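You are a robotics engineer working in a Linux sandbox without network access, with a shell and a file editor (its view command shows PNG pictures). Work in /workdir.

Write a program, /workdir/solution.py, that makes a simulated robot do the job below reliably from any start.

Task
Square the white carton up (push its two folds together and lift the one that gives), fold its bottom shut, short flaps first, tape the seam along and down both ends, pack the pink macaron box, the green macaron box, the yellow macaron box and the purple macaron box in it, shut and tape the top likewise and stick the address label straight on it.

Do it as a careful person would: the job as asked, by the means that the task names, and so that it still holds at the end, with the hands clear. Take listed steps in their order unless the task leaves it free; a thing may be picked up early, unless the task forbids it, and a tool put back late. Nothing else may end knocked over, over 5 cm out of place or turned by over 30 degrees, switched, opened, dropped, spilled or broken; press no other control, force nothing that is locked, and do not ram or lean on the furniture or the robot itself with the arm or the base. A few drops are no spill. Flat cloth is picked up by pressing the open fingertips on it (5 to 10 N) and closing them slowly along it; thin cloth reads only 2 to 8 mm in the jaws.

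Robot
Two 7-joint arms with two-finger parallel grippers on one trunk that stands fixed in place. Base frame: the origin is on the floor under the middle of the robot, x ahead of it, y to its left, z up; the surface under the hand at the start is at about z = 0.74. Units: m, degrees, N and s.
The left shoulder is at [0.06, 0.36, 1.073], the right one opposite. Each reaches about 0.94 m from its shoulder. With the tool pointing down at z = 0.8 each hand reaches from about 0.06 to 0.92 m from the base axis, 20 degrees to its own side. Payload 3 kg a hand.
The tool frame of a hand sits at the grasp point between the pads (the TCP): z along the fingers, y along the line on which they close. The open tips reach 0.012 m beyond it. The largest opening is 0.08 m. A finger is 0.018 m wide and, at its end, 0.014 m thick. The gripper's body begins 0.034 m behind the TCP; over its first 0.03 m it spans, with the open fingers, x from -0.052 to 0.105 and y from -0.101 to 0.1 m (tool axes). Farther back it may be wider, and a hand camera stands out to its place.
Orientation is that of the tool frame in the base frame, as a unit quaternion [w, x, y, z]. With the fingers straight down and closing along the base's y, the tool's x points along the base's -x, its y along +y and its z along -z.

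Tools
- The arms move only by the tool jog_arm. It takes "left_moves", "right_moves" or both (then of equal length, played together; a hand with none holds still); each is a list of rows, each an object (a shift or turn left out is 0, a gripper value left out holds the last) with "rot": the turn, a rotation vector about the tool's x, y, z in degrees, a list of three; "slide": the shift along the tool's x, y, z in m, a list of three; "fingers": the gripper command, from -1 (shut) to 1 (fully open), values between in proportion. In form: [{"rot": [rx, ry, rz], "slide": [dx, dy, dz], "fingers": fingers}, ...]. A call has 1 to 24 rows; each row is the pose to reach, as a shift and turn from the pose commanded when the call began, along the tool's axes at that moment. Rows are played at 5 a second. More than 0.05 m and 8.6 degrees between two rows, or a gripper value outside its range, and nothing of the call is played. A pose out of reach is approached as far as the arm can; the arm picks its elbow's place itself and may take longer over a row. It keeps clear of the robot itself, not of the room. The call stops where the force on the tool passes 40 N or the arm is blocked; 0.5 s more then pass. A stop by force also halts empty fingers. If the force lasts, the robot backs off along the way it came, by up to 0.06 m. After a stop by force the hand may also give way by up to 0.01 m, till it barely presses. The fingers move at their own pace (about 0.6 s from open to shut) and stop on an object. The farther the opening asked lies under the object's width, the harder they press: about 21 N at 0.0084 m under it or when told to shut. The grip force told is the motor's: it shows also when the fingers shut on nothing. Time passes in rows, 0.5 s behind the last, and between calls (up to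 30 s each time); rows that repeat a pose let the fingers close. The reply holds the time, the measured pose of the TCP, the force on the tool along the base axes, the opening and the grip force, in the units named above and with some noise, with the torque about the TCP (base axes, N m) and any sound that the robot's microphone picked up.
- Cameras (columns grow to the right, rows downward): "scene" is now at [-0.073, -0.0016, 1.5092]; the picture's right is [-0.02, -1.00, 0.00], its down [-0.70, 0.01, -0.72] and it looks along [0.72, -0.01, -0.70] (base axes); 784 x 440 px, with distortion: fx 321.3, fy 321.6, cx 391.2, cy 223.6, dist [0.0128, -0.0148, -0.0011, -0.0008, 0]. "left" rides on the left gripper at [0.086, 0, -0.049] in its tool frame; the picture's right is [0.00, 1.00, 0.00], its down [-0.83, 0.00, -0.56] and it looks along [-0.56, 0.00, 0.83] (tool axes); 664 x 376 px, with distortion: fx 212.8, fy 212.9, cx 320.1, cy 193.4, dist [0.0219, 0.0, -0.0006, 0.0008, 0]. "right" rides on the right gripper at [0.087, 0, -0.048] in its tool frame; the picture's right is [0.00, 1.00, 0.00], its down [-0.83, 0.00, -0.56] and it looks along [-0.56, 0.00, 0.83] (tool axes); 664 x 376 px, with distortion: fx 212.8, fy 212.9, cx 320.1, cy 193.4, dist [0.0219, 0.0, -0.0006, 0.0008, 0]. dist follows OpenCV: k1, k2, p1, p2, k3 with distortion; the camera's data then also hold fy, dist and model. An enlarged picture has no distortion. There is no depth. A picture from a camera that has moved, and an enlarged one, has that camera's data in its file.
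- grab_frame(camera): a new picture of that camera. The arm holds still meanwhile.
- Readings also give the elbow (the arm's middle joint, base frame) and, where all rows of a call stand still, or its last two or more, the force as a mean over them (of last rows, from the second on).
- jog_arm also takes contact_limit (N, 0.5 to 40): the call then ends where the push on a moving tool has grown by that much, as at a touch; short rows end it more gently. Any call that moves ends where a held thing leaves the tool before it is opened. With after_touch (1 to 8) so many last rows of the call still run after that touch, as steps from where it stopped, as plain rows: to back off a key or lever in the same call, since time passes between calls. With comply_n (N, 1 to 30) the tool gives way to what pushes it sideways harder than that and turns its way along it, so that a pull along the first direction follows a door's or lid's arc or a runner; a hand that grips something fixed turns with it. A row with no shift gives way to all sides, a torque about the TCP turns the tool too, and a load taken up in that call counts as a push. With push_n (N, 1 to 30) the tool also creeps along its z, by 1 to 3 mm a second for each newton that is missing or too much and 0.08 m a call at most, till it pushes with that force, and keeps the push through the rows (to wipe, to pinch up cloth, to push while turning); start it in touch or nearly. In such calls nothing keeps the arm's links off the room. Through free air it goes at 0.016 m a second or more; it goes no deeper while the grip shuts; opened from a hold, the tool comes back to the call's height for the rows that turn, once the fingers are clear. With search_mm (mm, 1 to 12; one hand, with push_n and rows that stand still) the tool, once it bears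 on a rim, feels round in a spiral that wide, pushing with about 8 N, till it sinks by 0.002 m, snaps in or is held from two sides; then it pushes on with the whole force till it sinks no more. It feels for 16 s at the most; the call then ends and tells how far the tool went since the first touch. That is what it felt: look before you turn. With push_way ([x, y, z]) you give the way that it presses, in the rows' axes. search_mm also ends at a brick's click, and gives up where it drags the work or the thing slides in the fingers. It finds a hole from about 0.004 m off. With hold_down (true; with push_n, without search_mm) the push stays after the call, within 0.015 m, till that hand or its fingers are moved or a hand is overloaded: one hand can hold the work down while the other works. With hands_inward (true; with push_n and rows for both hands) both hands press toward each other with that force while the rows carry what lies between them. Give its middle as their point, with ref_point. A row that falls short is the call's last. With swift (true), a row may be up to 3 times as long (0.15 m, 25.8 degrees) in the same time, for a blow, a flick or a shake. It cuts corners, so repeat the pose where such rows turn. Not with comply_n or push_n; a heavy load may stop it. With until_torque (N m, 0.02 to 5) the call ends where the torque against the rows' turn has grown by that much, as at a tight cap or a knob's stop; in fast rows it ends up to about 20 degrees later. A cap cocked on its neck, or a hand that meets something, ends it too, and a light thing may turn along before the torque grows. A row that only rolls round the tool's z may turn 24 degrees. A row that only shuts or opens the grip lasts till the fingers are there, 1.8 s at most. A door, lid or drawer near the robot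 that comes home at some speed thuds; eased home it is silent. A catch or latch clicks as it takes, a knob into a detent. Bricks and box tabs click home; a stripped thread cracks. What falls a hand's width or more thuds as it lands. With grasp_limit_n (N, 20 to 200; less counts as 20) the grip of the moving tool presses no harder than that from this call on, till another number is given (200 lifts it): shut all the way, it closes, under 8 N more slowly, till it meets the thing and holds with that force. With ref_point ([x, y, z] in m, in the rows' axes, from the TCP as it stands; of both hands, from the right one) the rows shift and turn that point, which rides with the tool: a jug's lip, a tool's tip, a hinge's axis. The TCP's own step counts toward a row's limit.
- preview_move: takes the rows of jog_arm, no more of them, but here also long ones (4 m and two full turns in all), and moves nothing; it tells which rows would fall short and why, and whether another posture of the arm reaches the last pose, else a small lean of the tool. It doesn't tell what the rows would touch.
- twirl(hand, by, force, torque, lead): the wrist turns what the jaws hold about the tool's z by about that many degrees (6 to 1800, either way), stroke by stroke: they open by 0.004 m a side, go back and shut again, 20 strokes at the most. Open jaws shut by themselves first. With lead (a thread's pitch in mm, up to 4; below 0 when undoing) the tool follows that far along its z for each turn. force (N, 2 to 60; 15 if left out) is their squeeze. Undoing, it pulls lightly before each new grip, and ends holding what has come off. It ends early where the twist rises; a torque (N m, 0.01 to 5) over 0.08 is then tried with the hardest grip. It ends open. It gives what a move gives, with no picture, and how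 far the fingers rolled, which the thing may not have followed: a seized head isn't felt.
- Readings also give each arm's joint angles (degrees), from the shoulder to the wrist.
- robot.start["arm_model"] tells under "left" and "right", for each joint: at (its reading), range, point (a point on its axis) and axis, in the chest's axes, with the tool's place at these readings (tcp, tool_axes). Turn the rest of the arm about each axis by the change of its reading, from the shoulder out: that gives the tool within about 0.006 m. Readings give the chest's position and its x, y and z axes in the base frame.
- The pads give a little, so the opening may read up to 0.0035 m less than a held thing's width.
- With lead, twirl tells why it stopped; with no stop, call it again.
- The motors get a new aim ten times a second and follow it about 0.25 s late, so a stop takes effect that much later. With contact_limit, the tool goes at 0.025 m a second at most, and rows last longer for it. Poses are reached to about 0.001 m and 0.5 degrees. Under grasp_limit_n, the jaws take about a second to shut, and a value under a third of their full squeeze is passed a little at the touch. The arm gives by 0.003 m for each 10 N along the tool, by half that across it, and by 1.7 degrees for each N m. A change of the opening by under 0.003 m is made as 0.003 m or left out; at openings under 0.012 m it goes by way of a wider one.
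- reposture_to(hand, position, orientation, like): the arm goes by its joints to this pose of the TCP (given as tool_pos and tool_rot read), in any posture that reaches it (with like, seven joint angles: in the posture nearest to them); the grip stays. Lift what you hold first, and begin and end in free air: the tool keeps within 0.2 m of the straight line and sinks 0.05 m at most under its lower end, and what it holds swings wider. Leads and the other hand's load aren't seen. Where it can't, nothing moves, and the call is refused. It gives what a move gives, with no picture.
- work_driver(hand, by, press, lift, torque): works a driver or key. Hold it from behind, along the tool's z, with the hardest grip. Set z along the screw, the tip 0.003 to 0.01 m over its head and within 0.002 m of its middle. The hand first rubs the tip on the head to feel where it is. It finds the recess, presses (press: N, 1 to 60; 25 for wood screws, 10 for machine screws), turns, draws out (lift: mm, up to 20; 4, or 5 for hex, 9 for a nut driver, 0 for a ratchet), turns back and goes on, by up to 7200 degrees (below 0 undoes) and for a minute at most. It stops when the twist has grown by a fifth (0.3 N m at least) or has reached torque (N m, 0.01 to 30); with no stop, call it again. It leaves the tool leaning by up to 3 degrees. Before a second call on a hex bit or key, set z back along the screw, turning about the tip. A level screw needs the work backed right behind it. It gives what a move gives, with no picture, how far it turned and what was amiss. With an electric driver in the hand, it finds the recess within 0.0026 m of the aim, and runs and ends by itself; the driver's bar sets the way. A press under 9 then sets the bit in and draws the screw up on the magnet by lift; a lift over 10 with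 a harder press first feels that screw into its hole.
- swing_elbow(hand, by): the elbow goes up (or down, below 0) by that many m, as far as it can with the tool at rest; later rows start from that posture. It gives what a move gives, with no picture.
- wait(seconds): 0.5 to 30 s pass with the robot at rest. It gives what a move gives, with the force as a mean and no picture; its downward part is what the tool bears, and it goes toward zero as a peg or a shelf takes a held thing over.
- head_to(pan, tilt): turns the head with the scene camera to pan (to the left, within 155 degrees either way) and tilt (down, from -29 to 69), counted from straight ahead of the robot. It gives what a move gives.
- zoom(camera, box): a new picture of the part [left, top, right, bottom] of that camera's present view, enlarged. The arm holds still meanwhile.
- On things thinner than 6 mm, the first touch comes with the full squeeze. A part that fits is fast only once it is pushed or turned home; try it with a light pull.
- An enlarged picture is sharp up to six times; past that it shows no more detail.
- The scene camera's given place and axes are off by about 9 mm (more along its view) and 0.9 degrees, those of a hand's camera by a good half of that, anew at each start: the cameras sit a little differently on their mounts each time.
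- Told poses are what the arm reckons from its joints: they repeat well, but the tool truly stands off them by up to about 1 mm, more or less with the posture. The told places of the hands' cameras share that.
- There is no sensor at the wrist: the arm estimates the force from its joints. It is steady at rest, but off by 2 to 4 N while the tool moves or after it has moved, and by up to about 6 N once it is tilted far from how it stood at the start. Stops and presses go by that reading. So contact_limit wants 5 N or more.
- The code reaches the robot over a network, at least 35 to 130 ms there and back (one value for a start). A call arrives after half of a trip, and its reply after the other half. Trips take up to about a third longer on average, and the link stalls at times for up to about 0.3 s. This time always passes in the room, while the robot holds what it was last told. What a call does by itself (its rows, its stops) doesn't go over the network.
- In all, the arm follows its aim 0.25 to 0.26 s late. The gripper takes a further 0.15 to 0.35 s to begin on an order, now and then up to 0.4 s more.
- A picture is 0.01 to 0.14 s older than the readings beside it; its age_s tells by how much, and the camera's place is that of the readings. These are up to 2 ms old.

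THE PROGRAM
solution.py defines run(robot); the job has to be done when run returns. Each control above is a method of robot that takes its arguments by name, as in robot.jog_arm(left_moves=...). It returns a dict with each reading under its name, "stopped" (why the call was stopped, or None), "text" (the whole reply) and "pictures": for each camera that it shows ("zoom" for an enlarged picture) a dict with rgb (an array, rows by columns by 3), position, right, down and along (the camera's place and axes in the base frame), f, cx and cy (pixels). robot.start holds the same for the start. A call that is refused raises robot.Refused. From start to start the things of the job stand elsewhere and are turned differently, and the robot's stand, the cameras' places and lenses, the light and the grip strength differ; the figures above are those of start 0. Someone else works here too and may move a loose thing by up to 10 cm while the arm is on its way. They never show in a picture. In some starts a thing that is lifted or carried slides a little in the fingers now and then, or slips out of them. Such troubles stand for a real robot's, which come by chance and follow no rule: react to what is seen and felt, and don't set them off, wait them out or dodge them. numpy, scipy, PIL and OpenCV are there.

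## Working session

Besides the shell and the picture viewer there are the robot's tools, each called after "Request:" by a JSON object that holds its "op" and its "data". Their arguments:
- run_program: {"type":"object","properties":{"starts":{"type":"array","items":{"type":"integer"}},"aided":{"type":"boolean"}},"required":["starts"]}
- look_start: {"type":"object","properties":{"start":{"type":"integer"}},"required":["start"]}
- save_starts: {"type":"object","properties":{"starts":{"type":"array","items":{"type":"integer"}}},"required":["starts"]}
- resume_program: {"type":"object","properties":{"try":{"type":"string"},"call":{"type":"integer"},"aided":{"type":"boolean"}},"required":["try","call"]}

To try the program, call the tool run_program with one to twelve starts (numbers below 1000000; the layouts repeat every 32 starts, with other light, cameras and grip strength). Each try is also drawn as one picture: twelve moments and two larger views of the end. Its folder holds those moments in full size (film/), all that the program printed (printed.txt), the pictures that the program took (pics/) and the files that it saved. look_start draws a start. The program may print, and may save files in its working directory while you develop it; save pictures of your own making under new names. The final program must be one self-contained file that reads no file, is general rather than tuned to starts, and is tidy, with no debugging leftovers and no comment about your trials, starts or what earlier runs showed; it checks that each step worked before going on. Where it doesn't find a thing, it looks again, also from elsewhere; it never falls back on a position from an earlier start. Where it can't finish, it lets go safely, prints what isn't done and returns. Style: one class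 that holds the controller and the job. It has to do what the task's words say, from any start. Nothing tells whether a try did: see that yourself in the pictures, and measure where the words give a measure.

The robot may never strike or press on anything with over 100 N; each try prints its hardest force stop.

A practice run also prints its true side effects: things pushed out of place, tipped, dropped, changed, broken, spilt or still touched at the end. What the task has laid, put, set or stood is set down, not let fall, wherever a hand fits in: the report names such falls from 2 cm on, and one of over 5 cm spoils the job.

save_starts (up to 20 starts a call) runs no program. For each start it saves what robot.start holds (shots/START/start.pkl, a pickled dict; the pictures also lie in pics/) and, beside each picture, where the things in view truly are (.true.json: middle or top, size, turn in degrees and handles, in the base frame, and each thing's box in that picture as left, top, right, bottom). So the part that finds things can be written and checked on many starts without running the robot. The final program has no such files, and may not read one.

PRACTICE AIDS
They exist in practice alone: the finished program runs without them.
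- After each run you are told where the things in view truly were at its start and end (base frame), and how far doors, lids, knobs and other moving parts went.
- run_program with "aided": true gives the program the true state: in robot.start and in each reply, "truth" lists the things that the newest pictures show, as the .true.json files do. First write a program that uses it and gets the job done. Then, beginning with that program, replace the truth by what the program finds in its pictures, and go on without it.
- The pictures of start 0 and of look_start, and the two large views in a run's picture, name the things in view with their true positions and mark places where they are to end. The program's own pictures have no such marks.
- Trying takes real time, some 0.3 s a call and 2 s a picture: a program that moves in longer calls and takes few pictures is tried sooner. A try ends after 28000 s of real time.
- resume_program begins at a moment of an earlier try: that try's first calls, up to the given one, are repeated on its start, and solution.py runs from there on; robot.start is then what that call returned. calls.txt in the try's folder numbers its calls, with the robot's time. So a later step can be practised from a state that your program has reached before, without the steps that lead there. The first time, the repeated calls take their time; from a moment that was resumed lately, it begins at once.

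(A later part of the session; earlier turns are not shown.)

```bash
cd /workdir/dev; sed -n 1,380p job.py
```

```text
    # ------------------------------------------------------------------ squaring the carton up

    @property
    def along(self):
        return heading(self.yaw)

    @property
    def across(self):
        return heading(self.yaw + 90)

    def on_carton(self, along=0.0, across=0.0, level=0.0):
        return self.centre + self.along * along + self.across * across + Z * level

    def feeder(self):
        centre, yaw = self.things['label']
        return outline(centre + heading(yaw) * 0.026, yaw, (0.06, 0.06))

    def clutter(self, but='carton'):
        """Outline points of all that lies on the table, but for one thing."""
        rings = [self.feeder()] + [outline(*self.things[name], BOX[:2] / 2) for name in self.unpacked if name != but]
        if but != 'carton':
            carton = (*self.things['flat'], FLAT_HALF) if self.centre is None else (self.centre, self.yaw, vec(END_HINGE, SIDE_HINGE))
            rings += [outline(*carton[:2], carton[2] * scale) for scale in (1, 0.75, 0.5)]
        centre, yaw = self.things['gun']
        for middle, half in ((vec(0.036, 0.0075, 0), (0.05, 0.055)), (vec(-0.08, -0.0165, 0), (0.075, 0.012)),
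                             (vec(0.11, -0.03, 0), (0.045, 0.033))):
            rings.append(outline(centre + turn(Z, yaw) @ middle, yaw, half))
        return np.vstack(rings)

    def plan_slide(self):
        """Poses (centre, yaw) that take the flat carton to a place with room for a hand at each fold."""
        start, start_yaw = self.things['flat']
        clutter, best = self.clutter(), None
        for y in np.arange(-0.06, 0.13, 0.01):
            for yaw in (-12, -6, 0, 6, 12):
                goal = vec(max(self.table_edge + 0.06, 0.46), y, 0)
                room = min(rectangle_gap(clutter, goal, yaw, (0.045, FLAT_HALF[1])), 0.045)
                for early_turn, early_shift in ((0.5, 0.5), (1, 0.5), (0, 0.5), (0.5, 0), (0.5, 1), (1, 1), (0, 0)):
                    middle = vec((start[0] + goal[0]) / 2, start[1] + (y - start[1]) * early_shift, 0)
                    way = np.array([[*start, start_yaw], [*middle, start_yaw + (yaw - start_yaw) * early_turn], [*goal, yaw]])
                    poses = [a + (b - a) * part for a, b in zip(way, way[1:]) for part in (0.25, 0.5, 0.75, 1)]
                    gap = min(0.02, *(rectangle_gap(clutter, pose[:3], pose[3], FLAT_HALF) for pose in poses))
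                    merit = gap + room - 0.05 * abs(y - 0.03) - 0.0003 * abs(yaw)
                    if best is None or merit > best[0] + 1e-6:
                        best = merit, [(pose[:3], pose[3]) for pose in poses]
        return best[1]

    def slide_flat_carton(self):
        """Draws the flat carton into the clear under the fingertips of both hands."""
        def fingertips(centre, yaw, lift):
            return [(centre + heading(yaw + 90) * SIDE[hand] * 0.108 + Z * (TABLE + level + lift),
                     leaning(heading(yaw + 90) * SIDE[hand], 0), 0.025) for hand, level in zip(HANDS, (0.020, 0.0225))]

        for attempt in range(4):
            way = self.plan_slide()
            centre, yaw = self.things['flat']
            if np.linalg.norm(way[-1][0] - centre) < 0.015 and abs(way[-1][1] - yaw) < 8:
                return
            self.move_both([fingertips(centre, yaw, 0.2), fingertips(centre, yaw, 0.08)])
            if self.has_moved('flat', HANDS, CAMERAS):
                continue
            press = -0.0005 * attempt
            self.move_both([fingertips(centre, yaw, 0.015)], speed=0.1)
            self.move_both([fingertips(centre, yaw, press)], speed=0.04)
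            self.move_both([fingertips(*pose, press) for pose in way], speed=0.08, spin=20)
            self.move_both([fingertips(*way[-1], 0.06)])
            self.park()
            self.things['flat'] = way[-1]
            self.find_thing('flat')
            if np.linalg.norm(way[-1][0] - self.things['flat'][0]) < 0.015:
                return
        self.require(False, 'the flat carton would not slide into the clear')

    @staticmethod
    def at_folds(left_fold, right_fold, leans=(0, 0), pitch=0):
        """Poses that lay the sides of the parted fingers against the carton's two folds."""
        diagonal = unit((left_fold - right_fold) * [1, 1, 0])
        poses = []
        for hand, fold, lean in zip(HANDS, (left_fold, right_fold), leans):
            axes = turn(diagonal, pitch) @ leaning(diagonal * SIDE[hand], lean)
            poses.append((fold - axes @ vec(-FINGER, 0, 0.007), axes, 0.025))
        return poses

    def holding_folds(self, middle, diagonal, corner, pitch):
        """Poses that hold the carton by its folds with its walls opened to the given corner angle."""
        span = np.sqrt(LENGTH ** 2 + WIDTH ** 2 + 2 * LENGTH * WIDTH * cos(corner)) + 0.004
        steepest = np.degrees(np.arctan2(LENGTH * sin(corner), WIDTH + LENGTH * cos(corner)))
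        lean = max(np.interp(corner, [60, 90], [12, 25]), 0.29 * pitch)
        return self.at_folds(middle + diagonal * span / 2, middle - diagonal * span / 2, (max(lean, steepest - 42), lean), pitch)

    def open_and_stand(self):
        """Pushes the folds together, lifts the left one, bends the creases and stands the carton bottom up."""
        centre, yaw = self.things['flat']
        diagonal, half = heading(yaw + 90), FLAT_HALF[1]
        middle = centre - heading(yaw) * 0.022 + Z * (TABLE + 0.007)

        def beside(gap, lift=0.0):
            return self.at_folds(middle + diagonal * (half + gap) + Z * lift, middle - diagonal * (half + gap) + Z * lift)

        self.move_both([beside(0.012, 0.2), beside(0.012, 0.08)])
        if self.has_moved('flat', HANDS, CAMERAS):
            return False
        self.move_both([beside(0.012, 0.02)], speed=0.1)
        self.move_both([beside(0.012)], speed=0.05)
        pivot = middle - diagonal * (half - 0.009) - Z * 0.002
        self.move_both([self.at_folds(middle + diagonal * (half - 0.009), pivot)], speed=0.02)
        self.move_both([self.at_folds(pivot + (diagonal * cos(angle) + Z * sin(angle)) * (2 * half - 0.018), pivot)
                        for angle in (1, 2, 3, 4, 6, 8, 10, 13, 16)], speed=0.04)
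        raised = middle * [1, 1, 0] + Z * (TABLE + 0.22)
        self.move_both([self.holding_folds(raised, diagonal, corner, 0) for corner in (45, 60, 75, 90)], speed=0.08)
        place = vec(min(self.table_edge + 0.11, 0.575), centre[1], raised[2])
        self.move_both([self.holding_folds(raised + (place - raised) * part, heading(yaw * (1 - part) + 90), 90, 90 * part)
                        for part in np.arange(1, 7) / 6], speed=0.08, spin=25)
        self.move_both([self.holding_folds(place, Y, corner, 90) for corner in (100, 110, 118, 124)], speed=0.04, hold=4)
        standing = place * [1, 1, 0] + Z * (TABLE + 0.16)
        self.move_both([self.holding_folds(place, Y, 114, 90), self.holding_folds(place, Y, 105, 90),
                        self.holding_folds(standing, Y, 105, 90)], speed=0.05)
        self.move_both([self.holding_folds(standing, Y, corner, 90) for corner in (90, 75, 55)], speed=0.05)
        self.move_both([self.holding_folds(standing + Z * 0.16, Y, 45, 90), self.holding_folds(standing + Z * 0.24, Y, 20, 25)])
        self.centre, self.yaw = place * [1, 1, 0], 56
        return True

    def free_depth(self, rim):
        """How far back there is room at the height of the carton's rim, since what stands behind leans away."""
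        return self.table_back + 0.5 * (rim - RIM_UPRIGHT)

    def work_place(self, rim):
        x = max(self.table_edge + 0.09, np.clip(self.free_depth(rim) - 0.345, 0.485, 0.55))
        return vec(x, np.interp(x, [0.5, 0.57], [0.04, 0]), 0)

    def square_up(self):
        self.survey()
        for name in BOXES:
            self.make_handy(name, self.packing_place())
        for _ in range(3):
            self.slide_flat_carton()
            self.measure_depth()
            stood = self.open_and_stand()
            self.park()
            if stood and self.find_carton(0, 0):
                return
            self.centre = None
            self.find_thing('flat')
        self.require(False, 'the carton did not open and stand')

    # ------------------------------------------------------------------ flaps

    def at_flap(self, hand, kind, angle, inward, lean, reach=0.06, lift=0.0):
        """A pose with both fingertips on a flap, to push it inward or outward.

        The angle is 0 for an upright flap and 90 for a shut one. The right hand works the right long flap
        and the far short one; there its camera is turned away from what stands behind the carton.
        """
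        outward = (self.across if kind == 'long' else -self.along) * SIDE[hand]
        hinge = self.centre + (outward * SIDE_HINGE + Z * self.rim if kind == 'long'
                               else outward * END_HINGE + Z * (self.rim - CARD))
        side = 1 if inward else -1
        to_edge, normal = Z * cos(angle) - outward * sin(angle), side * (outward * cos(angle) + Z * sin(angle))
        axes = leaning(outward, lean)
        if side * (angle + lean) >= 0:
            position = hinge + to_edge * reach + normal * (0.002 + FINGER * abs(axes[:, 0] @ normal)) - axes[:, 2] * TIP
        else:
            position = hinge + to_edge * FLAP + normal * 0.002 - axes @ vec(-side * FINGER, 0, TIP - FLAP + reach)
        if kind == 'short' and hand == RIGHT:
            axes = axes @ turn(Z, 180)
        return position + Z * lift, axes, 0.07

    def at_flaps(self, *arguments, **options):
        return [self.at_flap(hand, *arguments, **options) for hand in HANDS]

    def circling(self, *bearings):
        """Waypoints over the flaps, from the short ones (bearing 0) round to the long ones (90)."""
        pairs = []
        for bearing in bearings:
            outward, middle = heading(self.yaw + 180 - bearing), self.on_carton(level=self.rim + 0.125)
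            pairs.append([(middle + outward * 0.16, leaning(outward, 0), 0.07),
                          (middle - outward * 0.16, leaning(heading(self.yaw + 180 + bearing), 0), 0.07)])
        return pairs

    def reach_inside(self, kind):
        self.move_both([self.at_flaps(kind, 10, False, 20, lift=0.06)])
        self.move_both([self.at_flaps(kind, 10, False, 20), self.at_flaps(kind, -20, False, 12)], speed=0.1)

    def spread(self, kind, angle, seconds=0):
        """Bends a pair of flaps outward from within, so that they stay out of the way."""
        self.move_both([self.at_flaps(kind, step, False, 5) for step in np.linspace(-35, angle, 5)], speed=0.09, hold=seconds)
        back = [self.at_flaps(kind, step, False, 5) for step in np.linspace(angle + 15, -35, 3)]
        self.move_both(back + [self.at_flaps(kind, -35, False, 5, lift=0.07)], speed=0.14)

    def carry(self, place, *grip):
        """Slides the carton to a place between two hands that bear on its long flaps."""
        start, start_yaw, way = self.centre, self.yaw, []
        for part in np.arange(1, 7) / 6:
            self.centre, self.yaw = start + (place - start) * part, start_yaw + (WORK_YAW - start_yaw) * part
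            way.append(self.at_flaps('long', *grip))
        self.move_both(way, speed=0.08, spin=25)

    def carry_from_within(self, place):
        middle = self.on_carton(level=self.rim + 0.135)
        self.move_both([[(middle + heading(bearing) * SIDE[hand] * 0.16, leaning(heading(bearing) * SIDE[hand], 0), 0.07) for hand in HANDS]
                        for bearing in np.linspace(90, self.yaw + 90, 4)[1:]])
        self.reach_inside('long')
        self.carry(place, -20, False, 12)

    def crease_short_flaps(self, start):
        """Folds both short flaps well past shut, since they spring back."""
        self.move_both(self.circling(90, 60, 30) + [self.at_flaps('short', start, True, 5, lift=0.07)])
        self.move_both([self.at_flaps('short', start, True, 5)], speed=0.15)
        self.move_both([self.at_flaps('short', angle, True, np.clip(angle / 4, 5, 23), np.interp(angle, [60, 110], [0.055, 0.048]))
                        for angle in np.linspace(start, 125, 15)[1:]], speed=0.08)
        self.call('wait', seconds=8)
        self.move_both([self.at_flaps('short', 90, True, 23, 0.055, lift) for lift in (0, 0.1)], speed=0.14)
        self.move_both(self.circling(10, 35, 60, 90))

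    def shut_long_flap(self, hand):
        def pushing(angle):
            return self.at_flap(hand, 'long', angle, True, 10 + 0.28 * max(angle, 0), np.interp(angle, [0, 50, 90], [0.075, 0.048, 0.042]))

        self.move_one(hand, *map(pushing, (-30, -15, 0)), speed=0.1)
        self.move_one(hand, *map(pushing, np.arange(7.5, 91, 7.5)), speed=0.07)
        self.move_one(hand, self.shifted(hand, -Z * 0.0025))

    def shut_long_flaps(self):
        """The left hand keeps both short flaps down while the first long flap comes over them."""
        self.move_both([self.at_flaps('long', -70, True, 10, lift=0.08)])
        self.move_both([self.at_flaps('long', -70, True, 10)], speed=0.15)
        self.move_both([self.at_flaps('long', angle, True, 10) for angle in (-55, -45, -30, -15, 2)], speed=0.1, hold=0.6)
        self.carry(self.work_place(self.rim), 2, True, 10)
        self.move_both([self.at_flaps('long', angle, True, 10) for angle in (-15, -30, -40)], speed=0.12)
        self.park()
        self.require(self.find_carton(73, -13), 'the short flaps did not stay down')
        outside = {hand: [self.at_flap(hand, 'long', -40, True, 10, lift=lift) for lift in (0.07, 0)] for hand in HANDS}
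        over, above, down = [(self.on_carton(0, 0.05, self.rim + level), leaning(self.across, 0), 0.08)
                             for level in (0.117, 0.057, 0.0045)]
        self.move([over, above], outside[RIGHT])
        self.move_one(LEFT, down, speed=0.05)
        self.shut_long_flap(RIGHT)
        self.move_one(LEFT, over, *outside[LEFT])
        self.shut_long_flap(LEFT)
        self.call('wait', seconds=6)
        self.move_both([self.at_flaps('long', 70, True, 30, 0.045), self.at_flaps('long', 45, True, 25, 0.05),
                        self.at_flaps('long', 45, True, 20, 0.05, lift=0.05)], speed=0.12)
        self.park()
        self.require(self.find_carton(89, 52), 'the long flaps do not lie over the short ones')

    def fold_bottom(self):
        self.carry_from_within(self.work_place(self.rim))
        self.spread('long', -80)
        self.crease_short_flaps(-20)
        self.shut_long_flaps()

    def fold_top(self):
        self.crease_short_flaps(-75)
        self.shut_long_flaps()

    # ------------------------------------------------------------------ tape

    def take_gun(self):
        """Grips the gun by its handle, close to the roll, where its weight pries least."""
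        point, tool = vec(-0.0345, HANDLE_MIDDLE[1], 0.004), leaning(-X, -14)

        def over_handle(lift):
            centre, yaw = self.things['gun']
            return centre + turn(Z, yaw) @ point + Z * (GUN_LEVEL + lift), turn(Z, yaw) @ tool, 0.06

        for _ in range(5):
            self.move_one(RIGHT, over_handle(0.3), over_handle(0.11))
            if self.has_moved('gun', [RIGHT]):
                continue
            self.move_one(RIGHT, over_handle(0.045))
            if self.move_one(RIGHT, over_handle(0), speed=0.06, may_stop=True) and self.take_hold(RIGHT, (point, tool), 'red', HANDLE_MIDDLE, HANDLE, 200):
                return
            self.set_fingers(RIGHT, 0.06, hold=0.4)
            self.park(RIGHT)
            self.find_thing('gun')
        self.require(False, 'the tape gun could not be gripped')

    def lift_gun(self, centre, level):
        """Tips the gun up on its toe before it leaves the table, since lying flat it would swing down in the grip."""
        def tipped(part, lift):
            axes = level @ turn(Y, 10 * min(part, 1)) @ turn(X, 28 * part)
            return self.holding(centre + (level - axes) @ GUN_TOE + Z * lift, axes)

        self.move_one(RIGHT, *(tipped(part, 0.005 * part) for part in (0.25, 0.5, 0.75, 1)), speed=0.03, spin=15)
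        self.move_one(RIGHT, tipped(1.6, 0.17), speed=0.1, gently=True)

    def bring_gun(self):
        """Fetches the gun and holds it nose down over the far end of the seam; it is gripped anew if it sits badly."""
        home = None
        for attempt in range(5):
            self.take_gun()
            place = self.held['home']
            self.held['home'] = home = home or place
            try:
                self.lift_gun(*place)
                self.move_one(RIGHT, self.roller_at(END_HINGE, 0.07, 10, -0.15), speed=0.125, spin=38, gently=True)
                self.take_posture(RIGHT, self.aim[RIGHT], TAPING_JOINTS)
                self.move_one(RIGHT, self.roller_at(END_HINGE + 0.027, 0.05, 10), speed=0.125, gently=True)
                if self.allow_for_slip() or attempt > 2:
                    return
                self.put_gun_back()
            except RuntimeError:
                if self.still_holds():
                    raise
            self.park(RIGHT)
            self.find_thing('gun')
        self.require(False, 'the tape gun keeps slipping out')

    def put_gun_back(self):
        self.move_one(RIGHT, self.roller_at(0, 0.08, 0, -0.12))
        self.put_down(*self.held['home'], 0.25)

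    def roller_at(self, along, height, tilt, across=0.0):
        """The right hand's pose with the gun's roller at a place over the seam; at tilt 0 its nose points down."""
        gun_axes = turn(self.across, tilt) @ np.column_stack([-Z, self.along, -self.across])
        return self.holding(self.on_carton(along, self.lane + across, self.rim + CARD / 2 + height) - gun_axes @ GUN_ROLLER, gun_axes)

    def hold_seam(self):
        """The left hand presses both long flaps shut, a finger on each, near the end where the tape will finish."""
        axes, top = turn(self.across, -20) @ leaning(-self.along, 0), self.rim + CARD / 2
        self.move_one(LEFT, (self.on_carton(-0.09, 0.1, top + 0.16), leaning(self.across - self.along, 0), 0.05),
                      (self.on_carton(-0.08, 0, top + 0.12), axes), (self.on_carton(-0.075, 0, top + 0.067), axes))
        self.move_one(LEFT, (self.on_carton(-0.075, 0, top + 0.011), axes), speed=0.05)

    def hold_beside_seam(self):
        axes, top = leaning(self.across, 40), self.rim + CARD / 2
        self.move_one(LEFT, self.shifted(LEFT, Z * 0.05),
                      (self.on_carton(-0.1, 0.15, top + 0.12), leaning(self.across - self.along, 0), 0.07),
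                      (self.on_carton(0, 0.16, top + 0.09), axes), (self.on_carton(0, 0.06, top + 0.03), axes))
        self.move_one(LEFT, (self.on_carton(0, 0.06, top + 0.0095), axes), speed=0.03)

    def roll_tape(self, *way, speed=0.035):
        """Runs the roller along (along, height, tilt) places; tells whether tape was heard to come off the roll."""
        self.sounds = []
        self.move_one(RIGHT, *(self.roller_at(*place) for place in way), speed=speed, spin=20)
        return self.heard('rip')

    def feel_for_carton(self, place, way, force):
        """Steps the roller on from a free place till it presses with a force or begins to pry the grip; tells where, if it does."""
        place, outward, snug, felt = vec(*place), -(self.along * way[0] + Z * way[1]), self.opening(RIGHT), []
        self.roll_tape(place)
        for _ in range(20):
            place[:2] += 0.0015 * vec(*way)
            self.roll_tape(place, speed=0.02)
            felt.append(self.force(RIGHT) @ outward)
            if felt[-1] - np.median(felt[:3]) > force or self.opening(RIGHT) > snug + 0.0004:
                return place
        return None

    def tape_stretch(self, clear, run, way, force):
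        """Brings the roller from a clear place on to the carton and rolls it on by a run; tells where it ended.

        Tape only takes close to the seam, so where none is heard the gun goes back and tries a little to each side.
        """
        clear, run, inward, lane = vec(*clear), vec(*run), vec(*way, 0), self.lane
        for aside, harder in ((0, 0), (0, 0.002), (-0.008, 0.001), (0.008, 0.001), (-0.016, 0.003), (0.016, 0.003)):
            self.lane = lane + aside
            self.allow_for_slip()
            start = self.feel_for_carton(clear, way, force)
            if start is None:
                self.roll_tape(clear)
                clear, run = clear + 0.25 * run, 0.75 * run
                continue
            start += inward * harder
            if self.roll_tape(start, start + run, speed=0.025):
                return start + run
            self.roll_tape(clear + run)
        self.require(False, 'the tape does not take')

    def tape_wall(self, side, start, finish, tilt):
        clear = side * (END_HINGE + CARD / 2 + ROLLER_RADIUS + 0.01)
        return self.tape_stretch((clear, start, tilt), (0, finish - start, 0), (-side, 0), 5.5)

    def tape_top(self, place, goal):
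        """Rolls on along the seam to (along, tilt) in stretches that each have to draw tape; tells where it ended."""
        count = int(np.ceil((place[0] - goal[0]) / 0.055))
        run = vec(goal[0] - place[0], 0.0003 * count, goal[1] - place[2]) / count
        for _ in range(count):
            if self.roll_tape(place + run):
```

```bash
cd /workdir/dev; sed -n 380,760p job.py
```

```text
            if self.roll_tape(place + run):
                place = place + run
                continue
            self.roll_tape(place + run + (0, 0.008, 0))
            back = vec(min(0.025, END_HINGE - 0.006 - place[0]), 0, 0)
            place = self.tape_stretch(place + back + (0, 0.009, 0), run - back, (0, -1), 8)
        return place

    def round_corner(self, side, angles, tilts):
        """Carries the roller round an end of the seam, clear of it; angle 0 is on the wall and 90 on top."""
        radius = ROLLER_RADIUS + 0.007
        self.roll_tape(*[(side * (END_HINGE + CARD / 2 + radius * cos(angle)), radius * sin(angle) - 0.002 * cos(angle), tilt)
                         for angle, tilt in zip(np.linspace(*angles, 5), np.linspace(*tilts, 5))])

    def tape_seam(self):
        """Lays one strip up the far end, along the seam and down the near end, and cuts it there.

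        On the walls the gun points as straight at them as there is room for: a side load on its nose pries the grip open.
        """
        end, near_tilt, self.lane = END_HINGE + CARD / 2, -86, 0.0
        self.hold_seam()
        far_tilt = min(np.interp(self.free_depth(self.rim) - self.centre[0], [0.3, 0.337], [45, 60]),
                       np.interp(self.centre[0], [0.55, 0.59], [60, 52]))
        self.bring_gun()
        self.move_one(RIGHT, self.roller_at(end + 0.027, 0.01, far_tilt), self.roller_at(end + 0.023, -TAIL, far_tilt), speed=0.08, spin=30)
        self.tape_wall(1, -TAIL, -0.004, far_tilt)
        self.round_corner(1, (0, 90), (far_tilt, 5))
        place = self.tape_stretch((end - 0.006, ROLLER_RADIUS + 0.007, 3), (-0.04, 0, -4), (0, -1), 8)
        place = self.tape_top(place, (0.03, -5))
        self.hold_beside_seam()
        self.tape_top(place, (0.003 - end, -18))
        self.round_corner(-1, (90, 0), (-20, near_tilt))
        self.cut_tape(self.tape_wall(-1, -0.008, -TAIL, near_tilt)[0])
        self.move_one(RIGHT, self.roller_at(-end - 0.04, -TAIL, -40), self.roller_at(-end - 0.05, 0.04, -20), speed=0.1)
        self.put_gun_back()
        self.move_one(LEFT, self.shifted(LEFT, Z * 0.06 + self.across * 0.06))
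        self.park()
        self.require(self.find_carton(90, 90) and self.seam_is_taped(), 'the tape does not hold the seam')

    def cut_tape(self, wall):
        """Rocks the gun forward, with its roller on the near wall, till the blade has gone through the tape."""
        for attempt in range(3):
            if attempt:
                touch = self.feel_for_carton((wall - 0.008, -TAIL, -52), (1, 0), 1.5 + attempt)
                self.require(touch is not None, 'the roller does not meet the carton')
                wall = touch[0] + 0.002
            for tilt in (-55, -47, -43, -40, -37, -34):
                self.roll_tape((wall - 0.002, -TAIL, tilt))
                if self.heard('snap'):
                    return
        self.require(False, 'the tape was not cut')

    # ------------------------------------------------------------------ packing

    def turn_upright(self):
        """Squeezes the long walls between both hands and rolls the carton over on to its taped bottom."""
        def squeezing(level, roll, lean, gap=-0.004):
            poses = []
            for hand in HANDS:
                outward, camera = self.across * SIDE[hand], turn(self.across, roll) @ -Z
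                axes = tool_axes(-outward * cos(lean) - camera * sin(lean), camera)
                reach = SIDE_HINGE + CARD / 2 + gap + FINGER * abs(sin(lean))
                poses.append((self.centre + Z * level + outward * reach - axes[:, 2] * TIP, axes, 0.08))
            return poses

        start, carried, finish = RIM_BOTTOM_UP - 0.0865, TABLE + 0.21, TABLE + 0.0875
        self.move_both([squeezing(TABLE + 0.33, 0, -60, 0.1), squeezing(TABLE + 0.26, 0, -38, 0.03), squeezing(start, 0, -38, 0.015)])
        self.move_both([squeezing(start, 0, -38)], speed=0.04)
        self.move_both([squeezing(carried, 0, -20)] + [squeezing(carried, roll, lean) for roll, lean in ((45, -5), (90, 0), (135, 5), (180, 20))]
                       + [squeezing(finish + 0.015, 180, 25)], speed=0.1)
        self.move_both([squeezing(finish - 0.001, 180, 25)], speed=0.03)
        self.rim = RIM_UPRIGHT
        self.move_both([squeezing(finish, 180, 25, 0.02), squeezing(TABLE + 0.26, 180, 25, 0.05), squeezing(TABLE + 0.3, 90, 0, 0.1)])
        self.park()
        self.require(self.find_carton(0, 0), 'the carton does not stand on its bottom')

    def spread_top(self):
        self.carry_from_within(self.packing_place())
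        self.spread('long', -88, 3)
        self.move_both(self.circling(90, 60, 30, 10))
        self.reach_inside('short')
        self.spread('short', -100, 4)
        self.move_both(self.circling(10, 35, 60, 90))
        self.park()
        self.require(self.find_carton(-56, -46), 'the top flaps did not stay open')

    @staticmethod
    def box_grasp(depth):
        """Where the hand takes a box, in the box's own frame: near its top, leaning so that the camera rides high."""
        return vec(-0.008, 0, BOX[2] / 2 - depth), leaning(X, -14)

    def shoulder(self, hand):
        return vec(*self.readings['chest position']) + vec(0.06, 0.36 * SIDE[hand], 0)

    def overreach(self, hand, pose):
        """By how much a pose lies beyond what the arm reaches in comfort."""
        return np.linalg.norm(pose[0] - pose[1][:, 2] * 0.21 - self.shoulder(hand)) - 0.79

    def overhang(self, pose):
        """By how much a hand would stand out over the end of the table, towards the wall."""
        return self.table_side - (pose[0] + HAND_CORNERS @ pose[1].T)[:, 1].min()

    def hovering(self, hand, pose, lift):
        """A pose above another, kept off the wall and drawn in towards the shoulder as far as the arm needs."""
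        position, axes, opening = pose
        position = position + Z * lift + Y * max(0, self.overhang(pose))
        back = unit((self.shoulder(hand) - position) * [1, 1, 0])
        return position + back * max(0, self.overreach(hand, (position, axes)) + 0.01), axes, opening

    def hindrance(self, hand, pose, clutter):
        """By how much a grip lies out of reach or too near the wall, or leaves the fingers short of room."""
        room = rectangle_gap(clutter, pose[0], azimuth(pose[1][:, 1]), (pose[2] / 2 + 0.018, 0.012))
        return max(0, self.overreach(hand, pose), self.overhang(pose), 0.004 - room)

    def box_grip(self, name, centre, yaw, depth=0.002, rolls=(0, -7, 7), like=None):
        """The hand and pose that suit a box at a place on the table best, and what hinders them.

        A roll adds reach, or lifts the hand over the feeder. With like, the grip is to be the same hand's, turned the same way.
        """
        hand = like[0] if like else LEFT if centre[1] > 0.04 else RIGHT
        (point, tool), outward = self.box_grasp(depth), azimuth(centre - self.shoulder(hand)) * SIDE[hand]
        by_feeder, clutter, grips = rectangle_gap(self.feeder(), centre, yaw, (0.06, 0.1)) < 0.01, self.clutter(but=name), []
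        for bearing, roll in product(wrap(yaw * SIDE[hand] - 90, 180) + vec(90, -90, 270), rolls):
            box_axes = turn(Z, bearing * SIDE[hand]) @ turn(X, roll)
            too_low = by_feeder and roll * ((self.feeder().mean(axis=0) - centre) @ box_axes[:, 1]) <= 0
            unsuited = box_axes[:, 0] @ like[1][1][:, 0] < 0 if like else not -5 < bearing - outward < 215
            for opening in (0.066, 0.059) if abs(roll) < 10 else (0.08,):
                pose = centre + Z * (TABLE + BOX[2] / 2) + box_axes @ point, box_axes @ tool, opening
                hindrance = self.hindrance(hand, pose, clutter) + unsuited
                grips.append((1000 * hindrance + 10 * too_low + 0.2 * abs(roll) + 0.01 * abs(bearing - 110) - opening, pose, hindrance))
        return hand, *min(grips, key=lambda grip: grip[0])[1:]

    def room_to_grip(self, centre, yaw, place):
        """The gap between a hand on a box and the spread flaps of a carton at the given place."""
        body = outline(centre, yaw, (0.09, 0.1))
        return min(rectangle_gap(body, place, WORK_YAW, half) for half in ((0.115, 0.15), (0.19, 0.08)))

    def packing_place(self):
        """Where the open carton stands clear of everything and leaves the most room to pick the boxes up."""
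        def merit(place):
            rooms = [min(0.03, self.room_to_grip(*self.things[name], place)) for name in self.unpacked]
            footing = rectangle_gap(self.clutter(), place, WORK_YAW, (END_HINGE, SIDE_HINGE))
            return sum(rooms) + 4 * min(footing, 0.025) - 0.05 * np.linalg.norm(place - middle)

        middle = self.work_place(RIM_UPRIGHT)
        return max((vec(middle[0], y, 0) for y in np.arange(middle[1], -0.101, -0.01)), key=merit)

    def take_box(self, name, depth=0.002, rolls=(0, -7, 7)):
        """Grips a box and lifts it off the table; tells whether that worked."""
        hand, pose, _ = self.box_grip(name, *self.things[name], depth, rolls)
        sideways = (self.park_pose(hand)[1] + pose[1])[:, 0] + Y * SIDE[hand] * 0.3
        self.move_one(hand, self.hovering(hand, (pose[0], tool_axes(pose[1][:, 2], sideways), pose[2]), 0.27),
                      self.hovering(hand, pose, 0.2), self.hovering(hand, pose, 0.1))
        if not self.has_moved(name, [hand]):
            pose = self.box_grip(name, *self.things[name], depth, rolls, like=(hand, pose))[1]
            self.move_one(hand, (pose[0] + Z * 0.03, *pose[1:]))
            self.move_one(hand, pose, contact_limit=10, may_stop=True)
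            if self.aim[hand][0][2] < pose[0][2] + 0.006 and self.take_hold(hand, self.box_grasp(depth), name, np.zeros(3), BOX, 25):
                self.move_one(hand, self.shifted(hand, Z * 0.03), speed=0.1, may_stop=True)
                if self.still_holds():
                    return True
            self.set_fingers(hand, pose[2])
        self.park(hand)
        return False

    def carry_box(self, name, deliver, *grip):
        """Takes a box and delivers it; tells whether it was gripped and stayed in the fingers."""
        if not self.take_box(name, *grip):
            return False
        hand = self.held['hand']
        try:
            deliver(hand)
        except RuntimeError:
            if self.still_holds():
                raise
            return False
        finally:
            if not self.held:
                self.park(hand)
        return True

    def is_handy(self, name, centre, yaw, place):
        return self.box_grip(name, centre, yaw)[2] < 0.003 and self.room_to_grip(centre, yaw, place) > 0

    def plan_draw(self, name, hand):
        """The short, free slide that lets a box be gripped: off the wall or a neighbour, or into reach."""
        (centre, yaw), clutter = self.things[name], self.clutter(but=name)
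        outward = azimuth(centre - self.shoulder(hand))

        def drawback(shift):
            gap = min(rectangle_gap(clutter, centre + shift * part, yaw, BOX[:2] / 2) for part in (0.25, 0.5, 0.75, 1))
            hindrance = self.box_grip(name, centre + shift - unit(shift) * 0.012, yaw, rolls=[0])[2]
            return hindrance + max(0, -gap, self.table_edge + 0.07 - (centre + shift)[0]) + 0.05 * np.linalg.norm(shift)

        return min((heading(outward + bearing * SIDE[hand]) * distance
                    for bearing, distance in product(range(0, 271, 15), (0.025, 0.04, 0.06, 0.09, 0.12))), key=drawback)

    def draw_box(self, name, hand):
        """Slides a box under the fingertips."""
        shift = self.plan_draw(name, hand)
        forward = unit(shift)

        def fingertips(lift, drawn=0):
            axes, top = leaning(forward, 20), self.things[name][0] + Z * (TABLE + BOX[2] + FINGER * sin(20))
            return self.hovering(hand, (top + shift * drawn - forward * 0.008 - axes[:, 2] * TIP, axes, 0.012), lift)

        bearings = np.linspace(90, wrap(azimuth(forward) * SIDE[hand] - 135) + 135, 4)[1:3]
        turning = [(self.park_pose(hand)[0], leaning(heading(bearing * SIDE[hand]), 0)) for bearing in bearings]
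        self.move_one(hand, *turning, fingertips(0.2), fingertips(0.06))
        self.move_one(hand, fingertips(0.012), speed=0.1)
        self.move_one(hand, fingertips(-0.002), speed=0.03)
        self.move_one(hand, fingertips(-0.002, 1), speed=0.04)
        self.move_one(hand, fingertips(0.05, 1), fingertips(0.2, 1), *turning[::-1])
        self.park(hand)

    def bring_box_near(self, name, place):
        """Moves a box that lies too far off, or in the way of the flaps, to a free spot."""
        centre, yaw = self.things[name]
        side = SIDE[self.box_grip(name, centre, yaw)[0]]
        clutter = self.clutter(but=name)
        spots = [vec(x, y * side, 0) for x in np.arange(self.table_edge + 0.09, 0.8, 0.02) for y in np.arange(0.24, 0.5, 0.02)]
        spots = [spot for spot in spots if self.is_handy(name, spot - Y * 0.01, yaw, place) and self.room_to_grip(spot, yaw, place) > 0.02]
        self.require(spots, f'there is no free spot for the {name} box')
        spot = max(spots, key=lambda spot: min(0.045, rectangle_gap(clutter, spot, yaw, BOX[:2] / 2)) - 0.02 * np.linalg.norm(spot - centre))

        def deliver(hand):
            self.move_one(hand, self.hovering(hand, self.shifted(hand, 0), 0.07), speed=0.12)
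            self.put_down(spot + Z * (TABLE + BOX[2] / 2), self.held['home'][1], 0.1)

        if self.carry_box(name, deliver, *REACHING_GRIP):
            self.things[name] = spot, yaw

    def make_handy(self, name, place):
        """Sees to it that a box lies where a hand can take it to a carton at the given place."""
        for _ in range(6):
            if self.is_handy(name, *self.things[name], place):
                return
            hand, pose, hindrance = self.box_grip(name, *self.things[name], *REACHING_GRIP)
            only_in_the_way = self.room_to_grip(*self.things[name], place) <= 0
            only_far = self.overreach(hand, self.box_grip(name, *self.things[name])[1]) > 0.003
            if hindrance < 0.003 and (only_in_the_way or only_far):
                self.bring_box_near(name, place)
            else:
                self.draw_box(name, hand)
            self.find_thing(name)
        self.require(False, f'the {name} box lies where it cannot be gripped')

    def lower_into_carton(self, hand, slot, roll):
        """Sets the held box across the carton. The hand rolls so that its body dips inside and clears the end wall."""
        def inside(lift):
            outward = self.along * np.sign(slot)
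            rolled = turn(np.cross(outward, Z), roll)
            low_edge = self.on_carton(slot, 0, TABLE + 2 * CARD + 0.004 + lift) - outward * (BOX[1] / 2 + 0.006 * (lift > 0.02))
            return self.holding(low_edge + rolled @ (outward * BOX[1] + Z * BOX[2]) / 2, rolled @ turn(Z, self.yaw + 90 * SIDE[hand]))

        self.move_one(hand, self.hovering(hand, self.shifted(hand, 0), inside(0.21)[0][2] - self.aim[hand][0][2]))
        for _ in range(3):
            self.move_one(hand, inside(0.21))
            self.allow_for_slip()
            self.move_one(hand, inside(0.15), speed=0.12)
            self.move_one(hand, inside(0.03), inside(0.016), inside(0), contact_limit=8, may_stop=True)
            self.require(self.still_holds(), 'a box slipped out of the fingers')
            if self.aim[hand][0][2] < inside(0.015)[0][2]:
                break
        self.require(self.aim[hand][0][2] < inside(0.055)[0][2], 'a box does not go into the carton')
        self.release(BOX[1] + 0.009, 0.025)

    def pack_box(self, name, slot, roll):
        for _ in range(6):
            self.make_handy(name, self.centre)
            self.carry_box(name, lambda hand: self.lower_into_carton(hand, slot, roll))
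            self.require(self.find_carton(-56, -46), 'the carton is no longer open')
            if self.box_is_inside(name):
                return self.unpacked.remove(name)
            self.find_thing(name)
        self.require(False, f'the {name} box is not in the carton')

    def pack(self):
        self.spread_top()
        for name, (slot, roll) in zip(BOXES, ((0.088, 25), (-0.088, 25), (0.04, 19), (-0.04, 16))):
            self.pack_box(name, slot, roll)

    # ------------------------------------------------------------------ label

    @staticmethod
    def pinching(hinge, forward, slope, opening=None):
        """The left hand's pose with a corner of the pads on the label's near third, which slopes up from its hinge."""
        to_hinge, left = forward * cos(slope) - Z * sin(slope), np.cross(Z, forward)
        axes = tool_axes(to_hinge * cos(50) - left * sin(50), -left * cos(50) - to_hinge * sin(50))
        return hinge - to_hinge * 0.037, axes, opening

    def take_label(self):
        """Pinches the end of the label that stands out over the feeder and peels it off."""
        for _ in range(4):
            centre, yaw = self.things['label']
            forward = heading(yaw)
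            hinge = centre - forward * LABEL_LENGTH / 6 + Z * (LABEL_LEVEL - 0.001)
            self.move_one(LEFT, (hinge - forward * 0.1 + Z * 0.25, leaning(-forward, 0), 0.05),
                          self.pinching(hinge - forward * 0.06 + Z * 0.15, forward, 45))
            if self.has_moved('label', [LEFT], ['scene', RIGHT]):
                continue
            self.move_one(LEFT, self.pinching(hinge - forward * 0.04, forward, 32), speed=0.12)
            self.move_one(LEFT, self.pinching(hinge, forward, 32), speed=0.05)
            self.set_fingers(LEFT, 0, hold=0.6, grasp_limit_n=200)
            self.move_one(LEFT, self.pinching(hinge - forward * 0.07 + Z * 0.1, forward, 40), speed=0.04)
            self.move_one(LEFT, self.shifted(LEFT, Z * 0.06))
            if not self.sight('label', ['scene', RIGHT], 0.6):
                return
            self.set_fingers(LEFT, 0.05)
        self.require(False, 'the label did not come off the feeder')

    def pressing(self, along, across, lift):
        """The right hand's pose with its shut fingertips on the carton's top."""
        axes = leaning(-self.across, 35)
        return self.on_carton(along, across, self.rim + CARD / 2 + FINGER * sin(35) + lift) - axes[:, 2] * TIP, axes, 0.0

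    def stick_label(self):
        """Lays the label far end first on the left half of the top, and presses it down from there."""
        third, top, lane = LABEL_LENGTH / 3, self.rim + CARD / 2, LABEL_WIDTH / 2 - 0.003
        self.take_label()
        shown = self.on_carton(0, 0.12, top + 0.13)
        self.move_one(LEFT, self.pinching(shown - self.along * 0.015 + Z * 0.005, self.along, 15))
        twist = self.find_stripe(self.views_of(shown, (0.1, 0.1), ['scene', RIGHT], shown[2] + 0.03), shown)
        self.require(twist is not None, 'the label is not in the fingers')
        far_end, forward = self.on_carton(LABEL_LENGTH / 2, lane, top), heading(self.yaw - twist)

        def laying(rise, slope, lift=0.0):
            return self.pinching(far_end + 2 * third * (Z * sin(rise) - self.along * cos(rise)) + Z * lift, forward, slope)

        self.move_one(LEFT, laying(50, 40, 0.03))
        self.move_one(LEFT, laying(50, 40, -0.001), speed=0.04)
        self.move_one(LEFT, laying(35, 45), laying(20, 55), laying(10, 62), laying(3, 66), speed=0.04, spin=15)
        self.move_one(RIGHT, self.pressing(third, -0.08, 0.1), self.pressing(third, lane - 0.015, 0.015))
        self.move_one(RIGHT, self.pressing(third, lane - 0.015, -0.003), speed=0.03)
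        self.set_fingers(LEFT, 0.02, hold=0.4)
        self.move_one(LEFT, self.shifted(LEFT, Z * 0.015 - self.along * 0.045), speed=0.025)
        self.move_one(LEFT, self.shifted(LEFT, Z * 0.1 + self.across * 0.1))
        self.park(LEFT)
        for along in (0, -third):
            self.move_one(RIGHT, self.shifted(RIGHT, Z * 0.025), self.pressing(along, lane, 0.022), speed=0.1)
            self.move_one(RIGHT, self.pressing(along, lane, -0.003), speed=0.04, hold=0.4)
        self.move_one(RIGHT, self.shifted(RIGHT, Z * 0.03), speed=0.05)
        self.park()
        self.require(self.find_carton(90, 90), 'the parcel is not to be seen')
        twist = self.find_stripe(self.carton_views, self.on_carton(0, lane, top))
        self.require(twist is not None and abs(twist) < 8, 'the label does not lie straight on the carton')

    # ------------------------------------------------------------------ the whole job

    def let_go(self):
        """Leaves off safely: what is held goes back to its place and the hands go clear."""
        try:
            if self.still_holds():
                hand = self.held['hand']
                self.move_one(hand, self.shifted(hand, Z * 0.12 - X * 0.02), speed=0.05, may_stop=True)
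                self.move_one(hand, (self.park_pose(hand)[0] + X * 0.05 + Z * 0.04, self.aim[hand][1]), speed=0.1, may_stop=True)
                self.put_down(*self.held['home'], 0.25)
            self.park()
        except (RuntimeError, self.robot.Refused) as trouble:
            print('The hands could not go clear:', trouble)

    def steps(self):
        return [('square the carton up', self.square_up), ('fold its bottom shut', self.fold_bottom),
                ('tape the bottom', self.tape_seam), ('turn the carton upright', self.turn_upright),
                ('pack the boxes', self.pack), ('fold the top shut', self.fold_top),
                ('tape the top', self.tape_seam), ('stick the label on', self.stick_label)]

    def run(self):
        steps = self.steps()
        for index, (_, step) in enumerate(steps):
            try:
                step()
            except (RuntimeError, self.robot.Refused) as trouble:
                self.let_go()
                print(f'Stopped because {trouble}. Not done:', '; '.join(name for name, _ in steps[index:]))
                return
        print('The carton is packed, taped and labelled.')


def run(robot):
    Packer(robot).run()
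```

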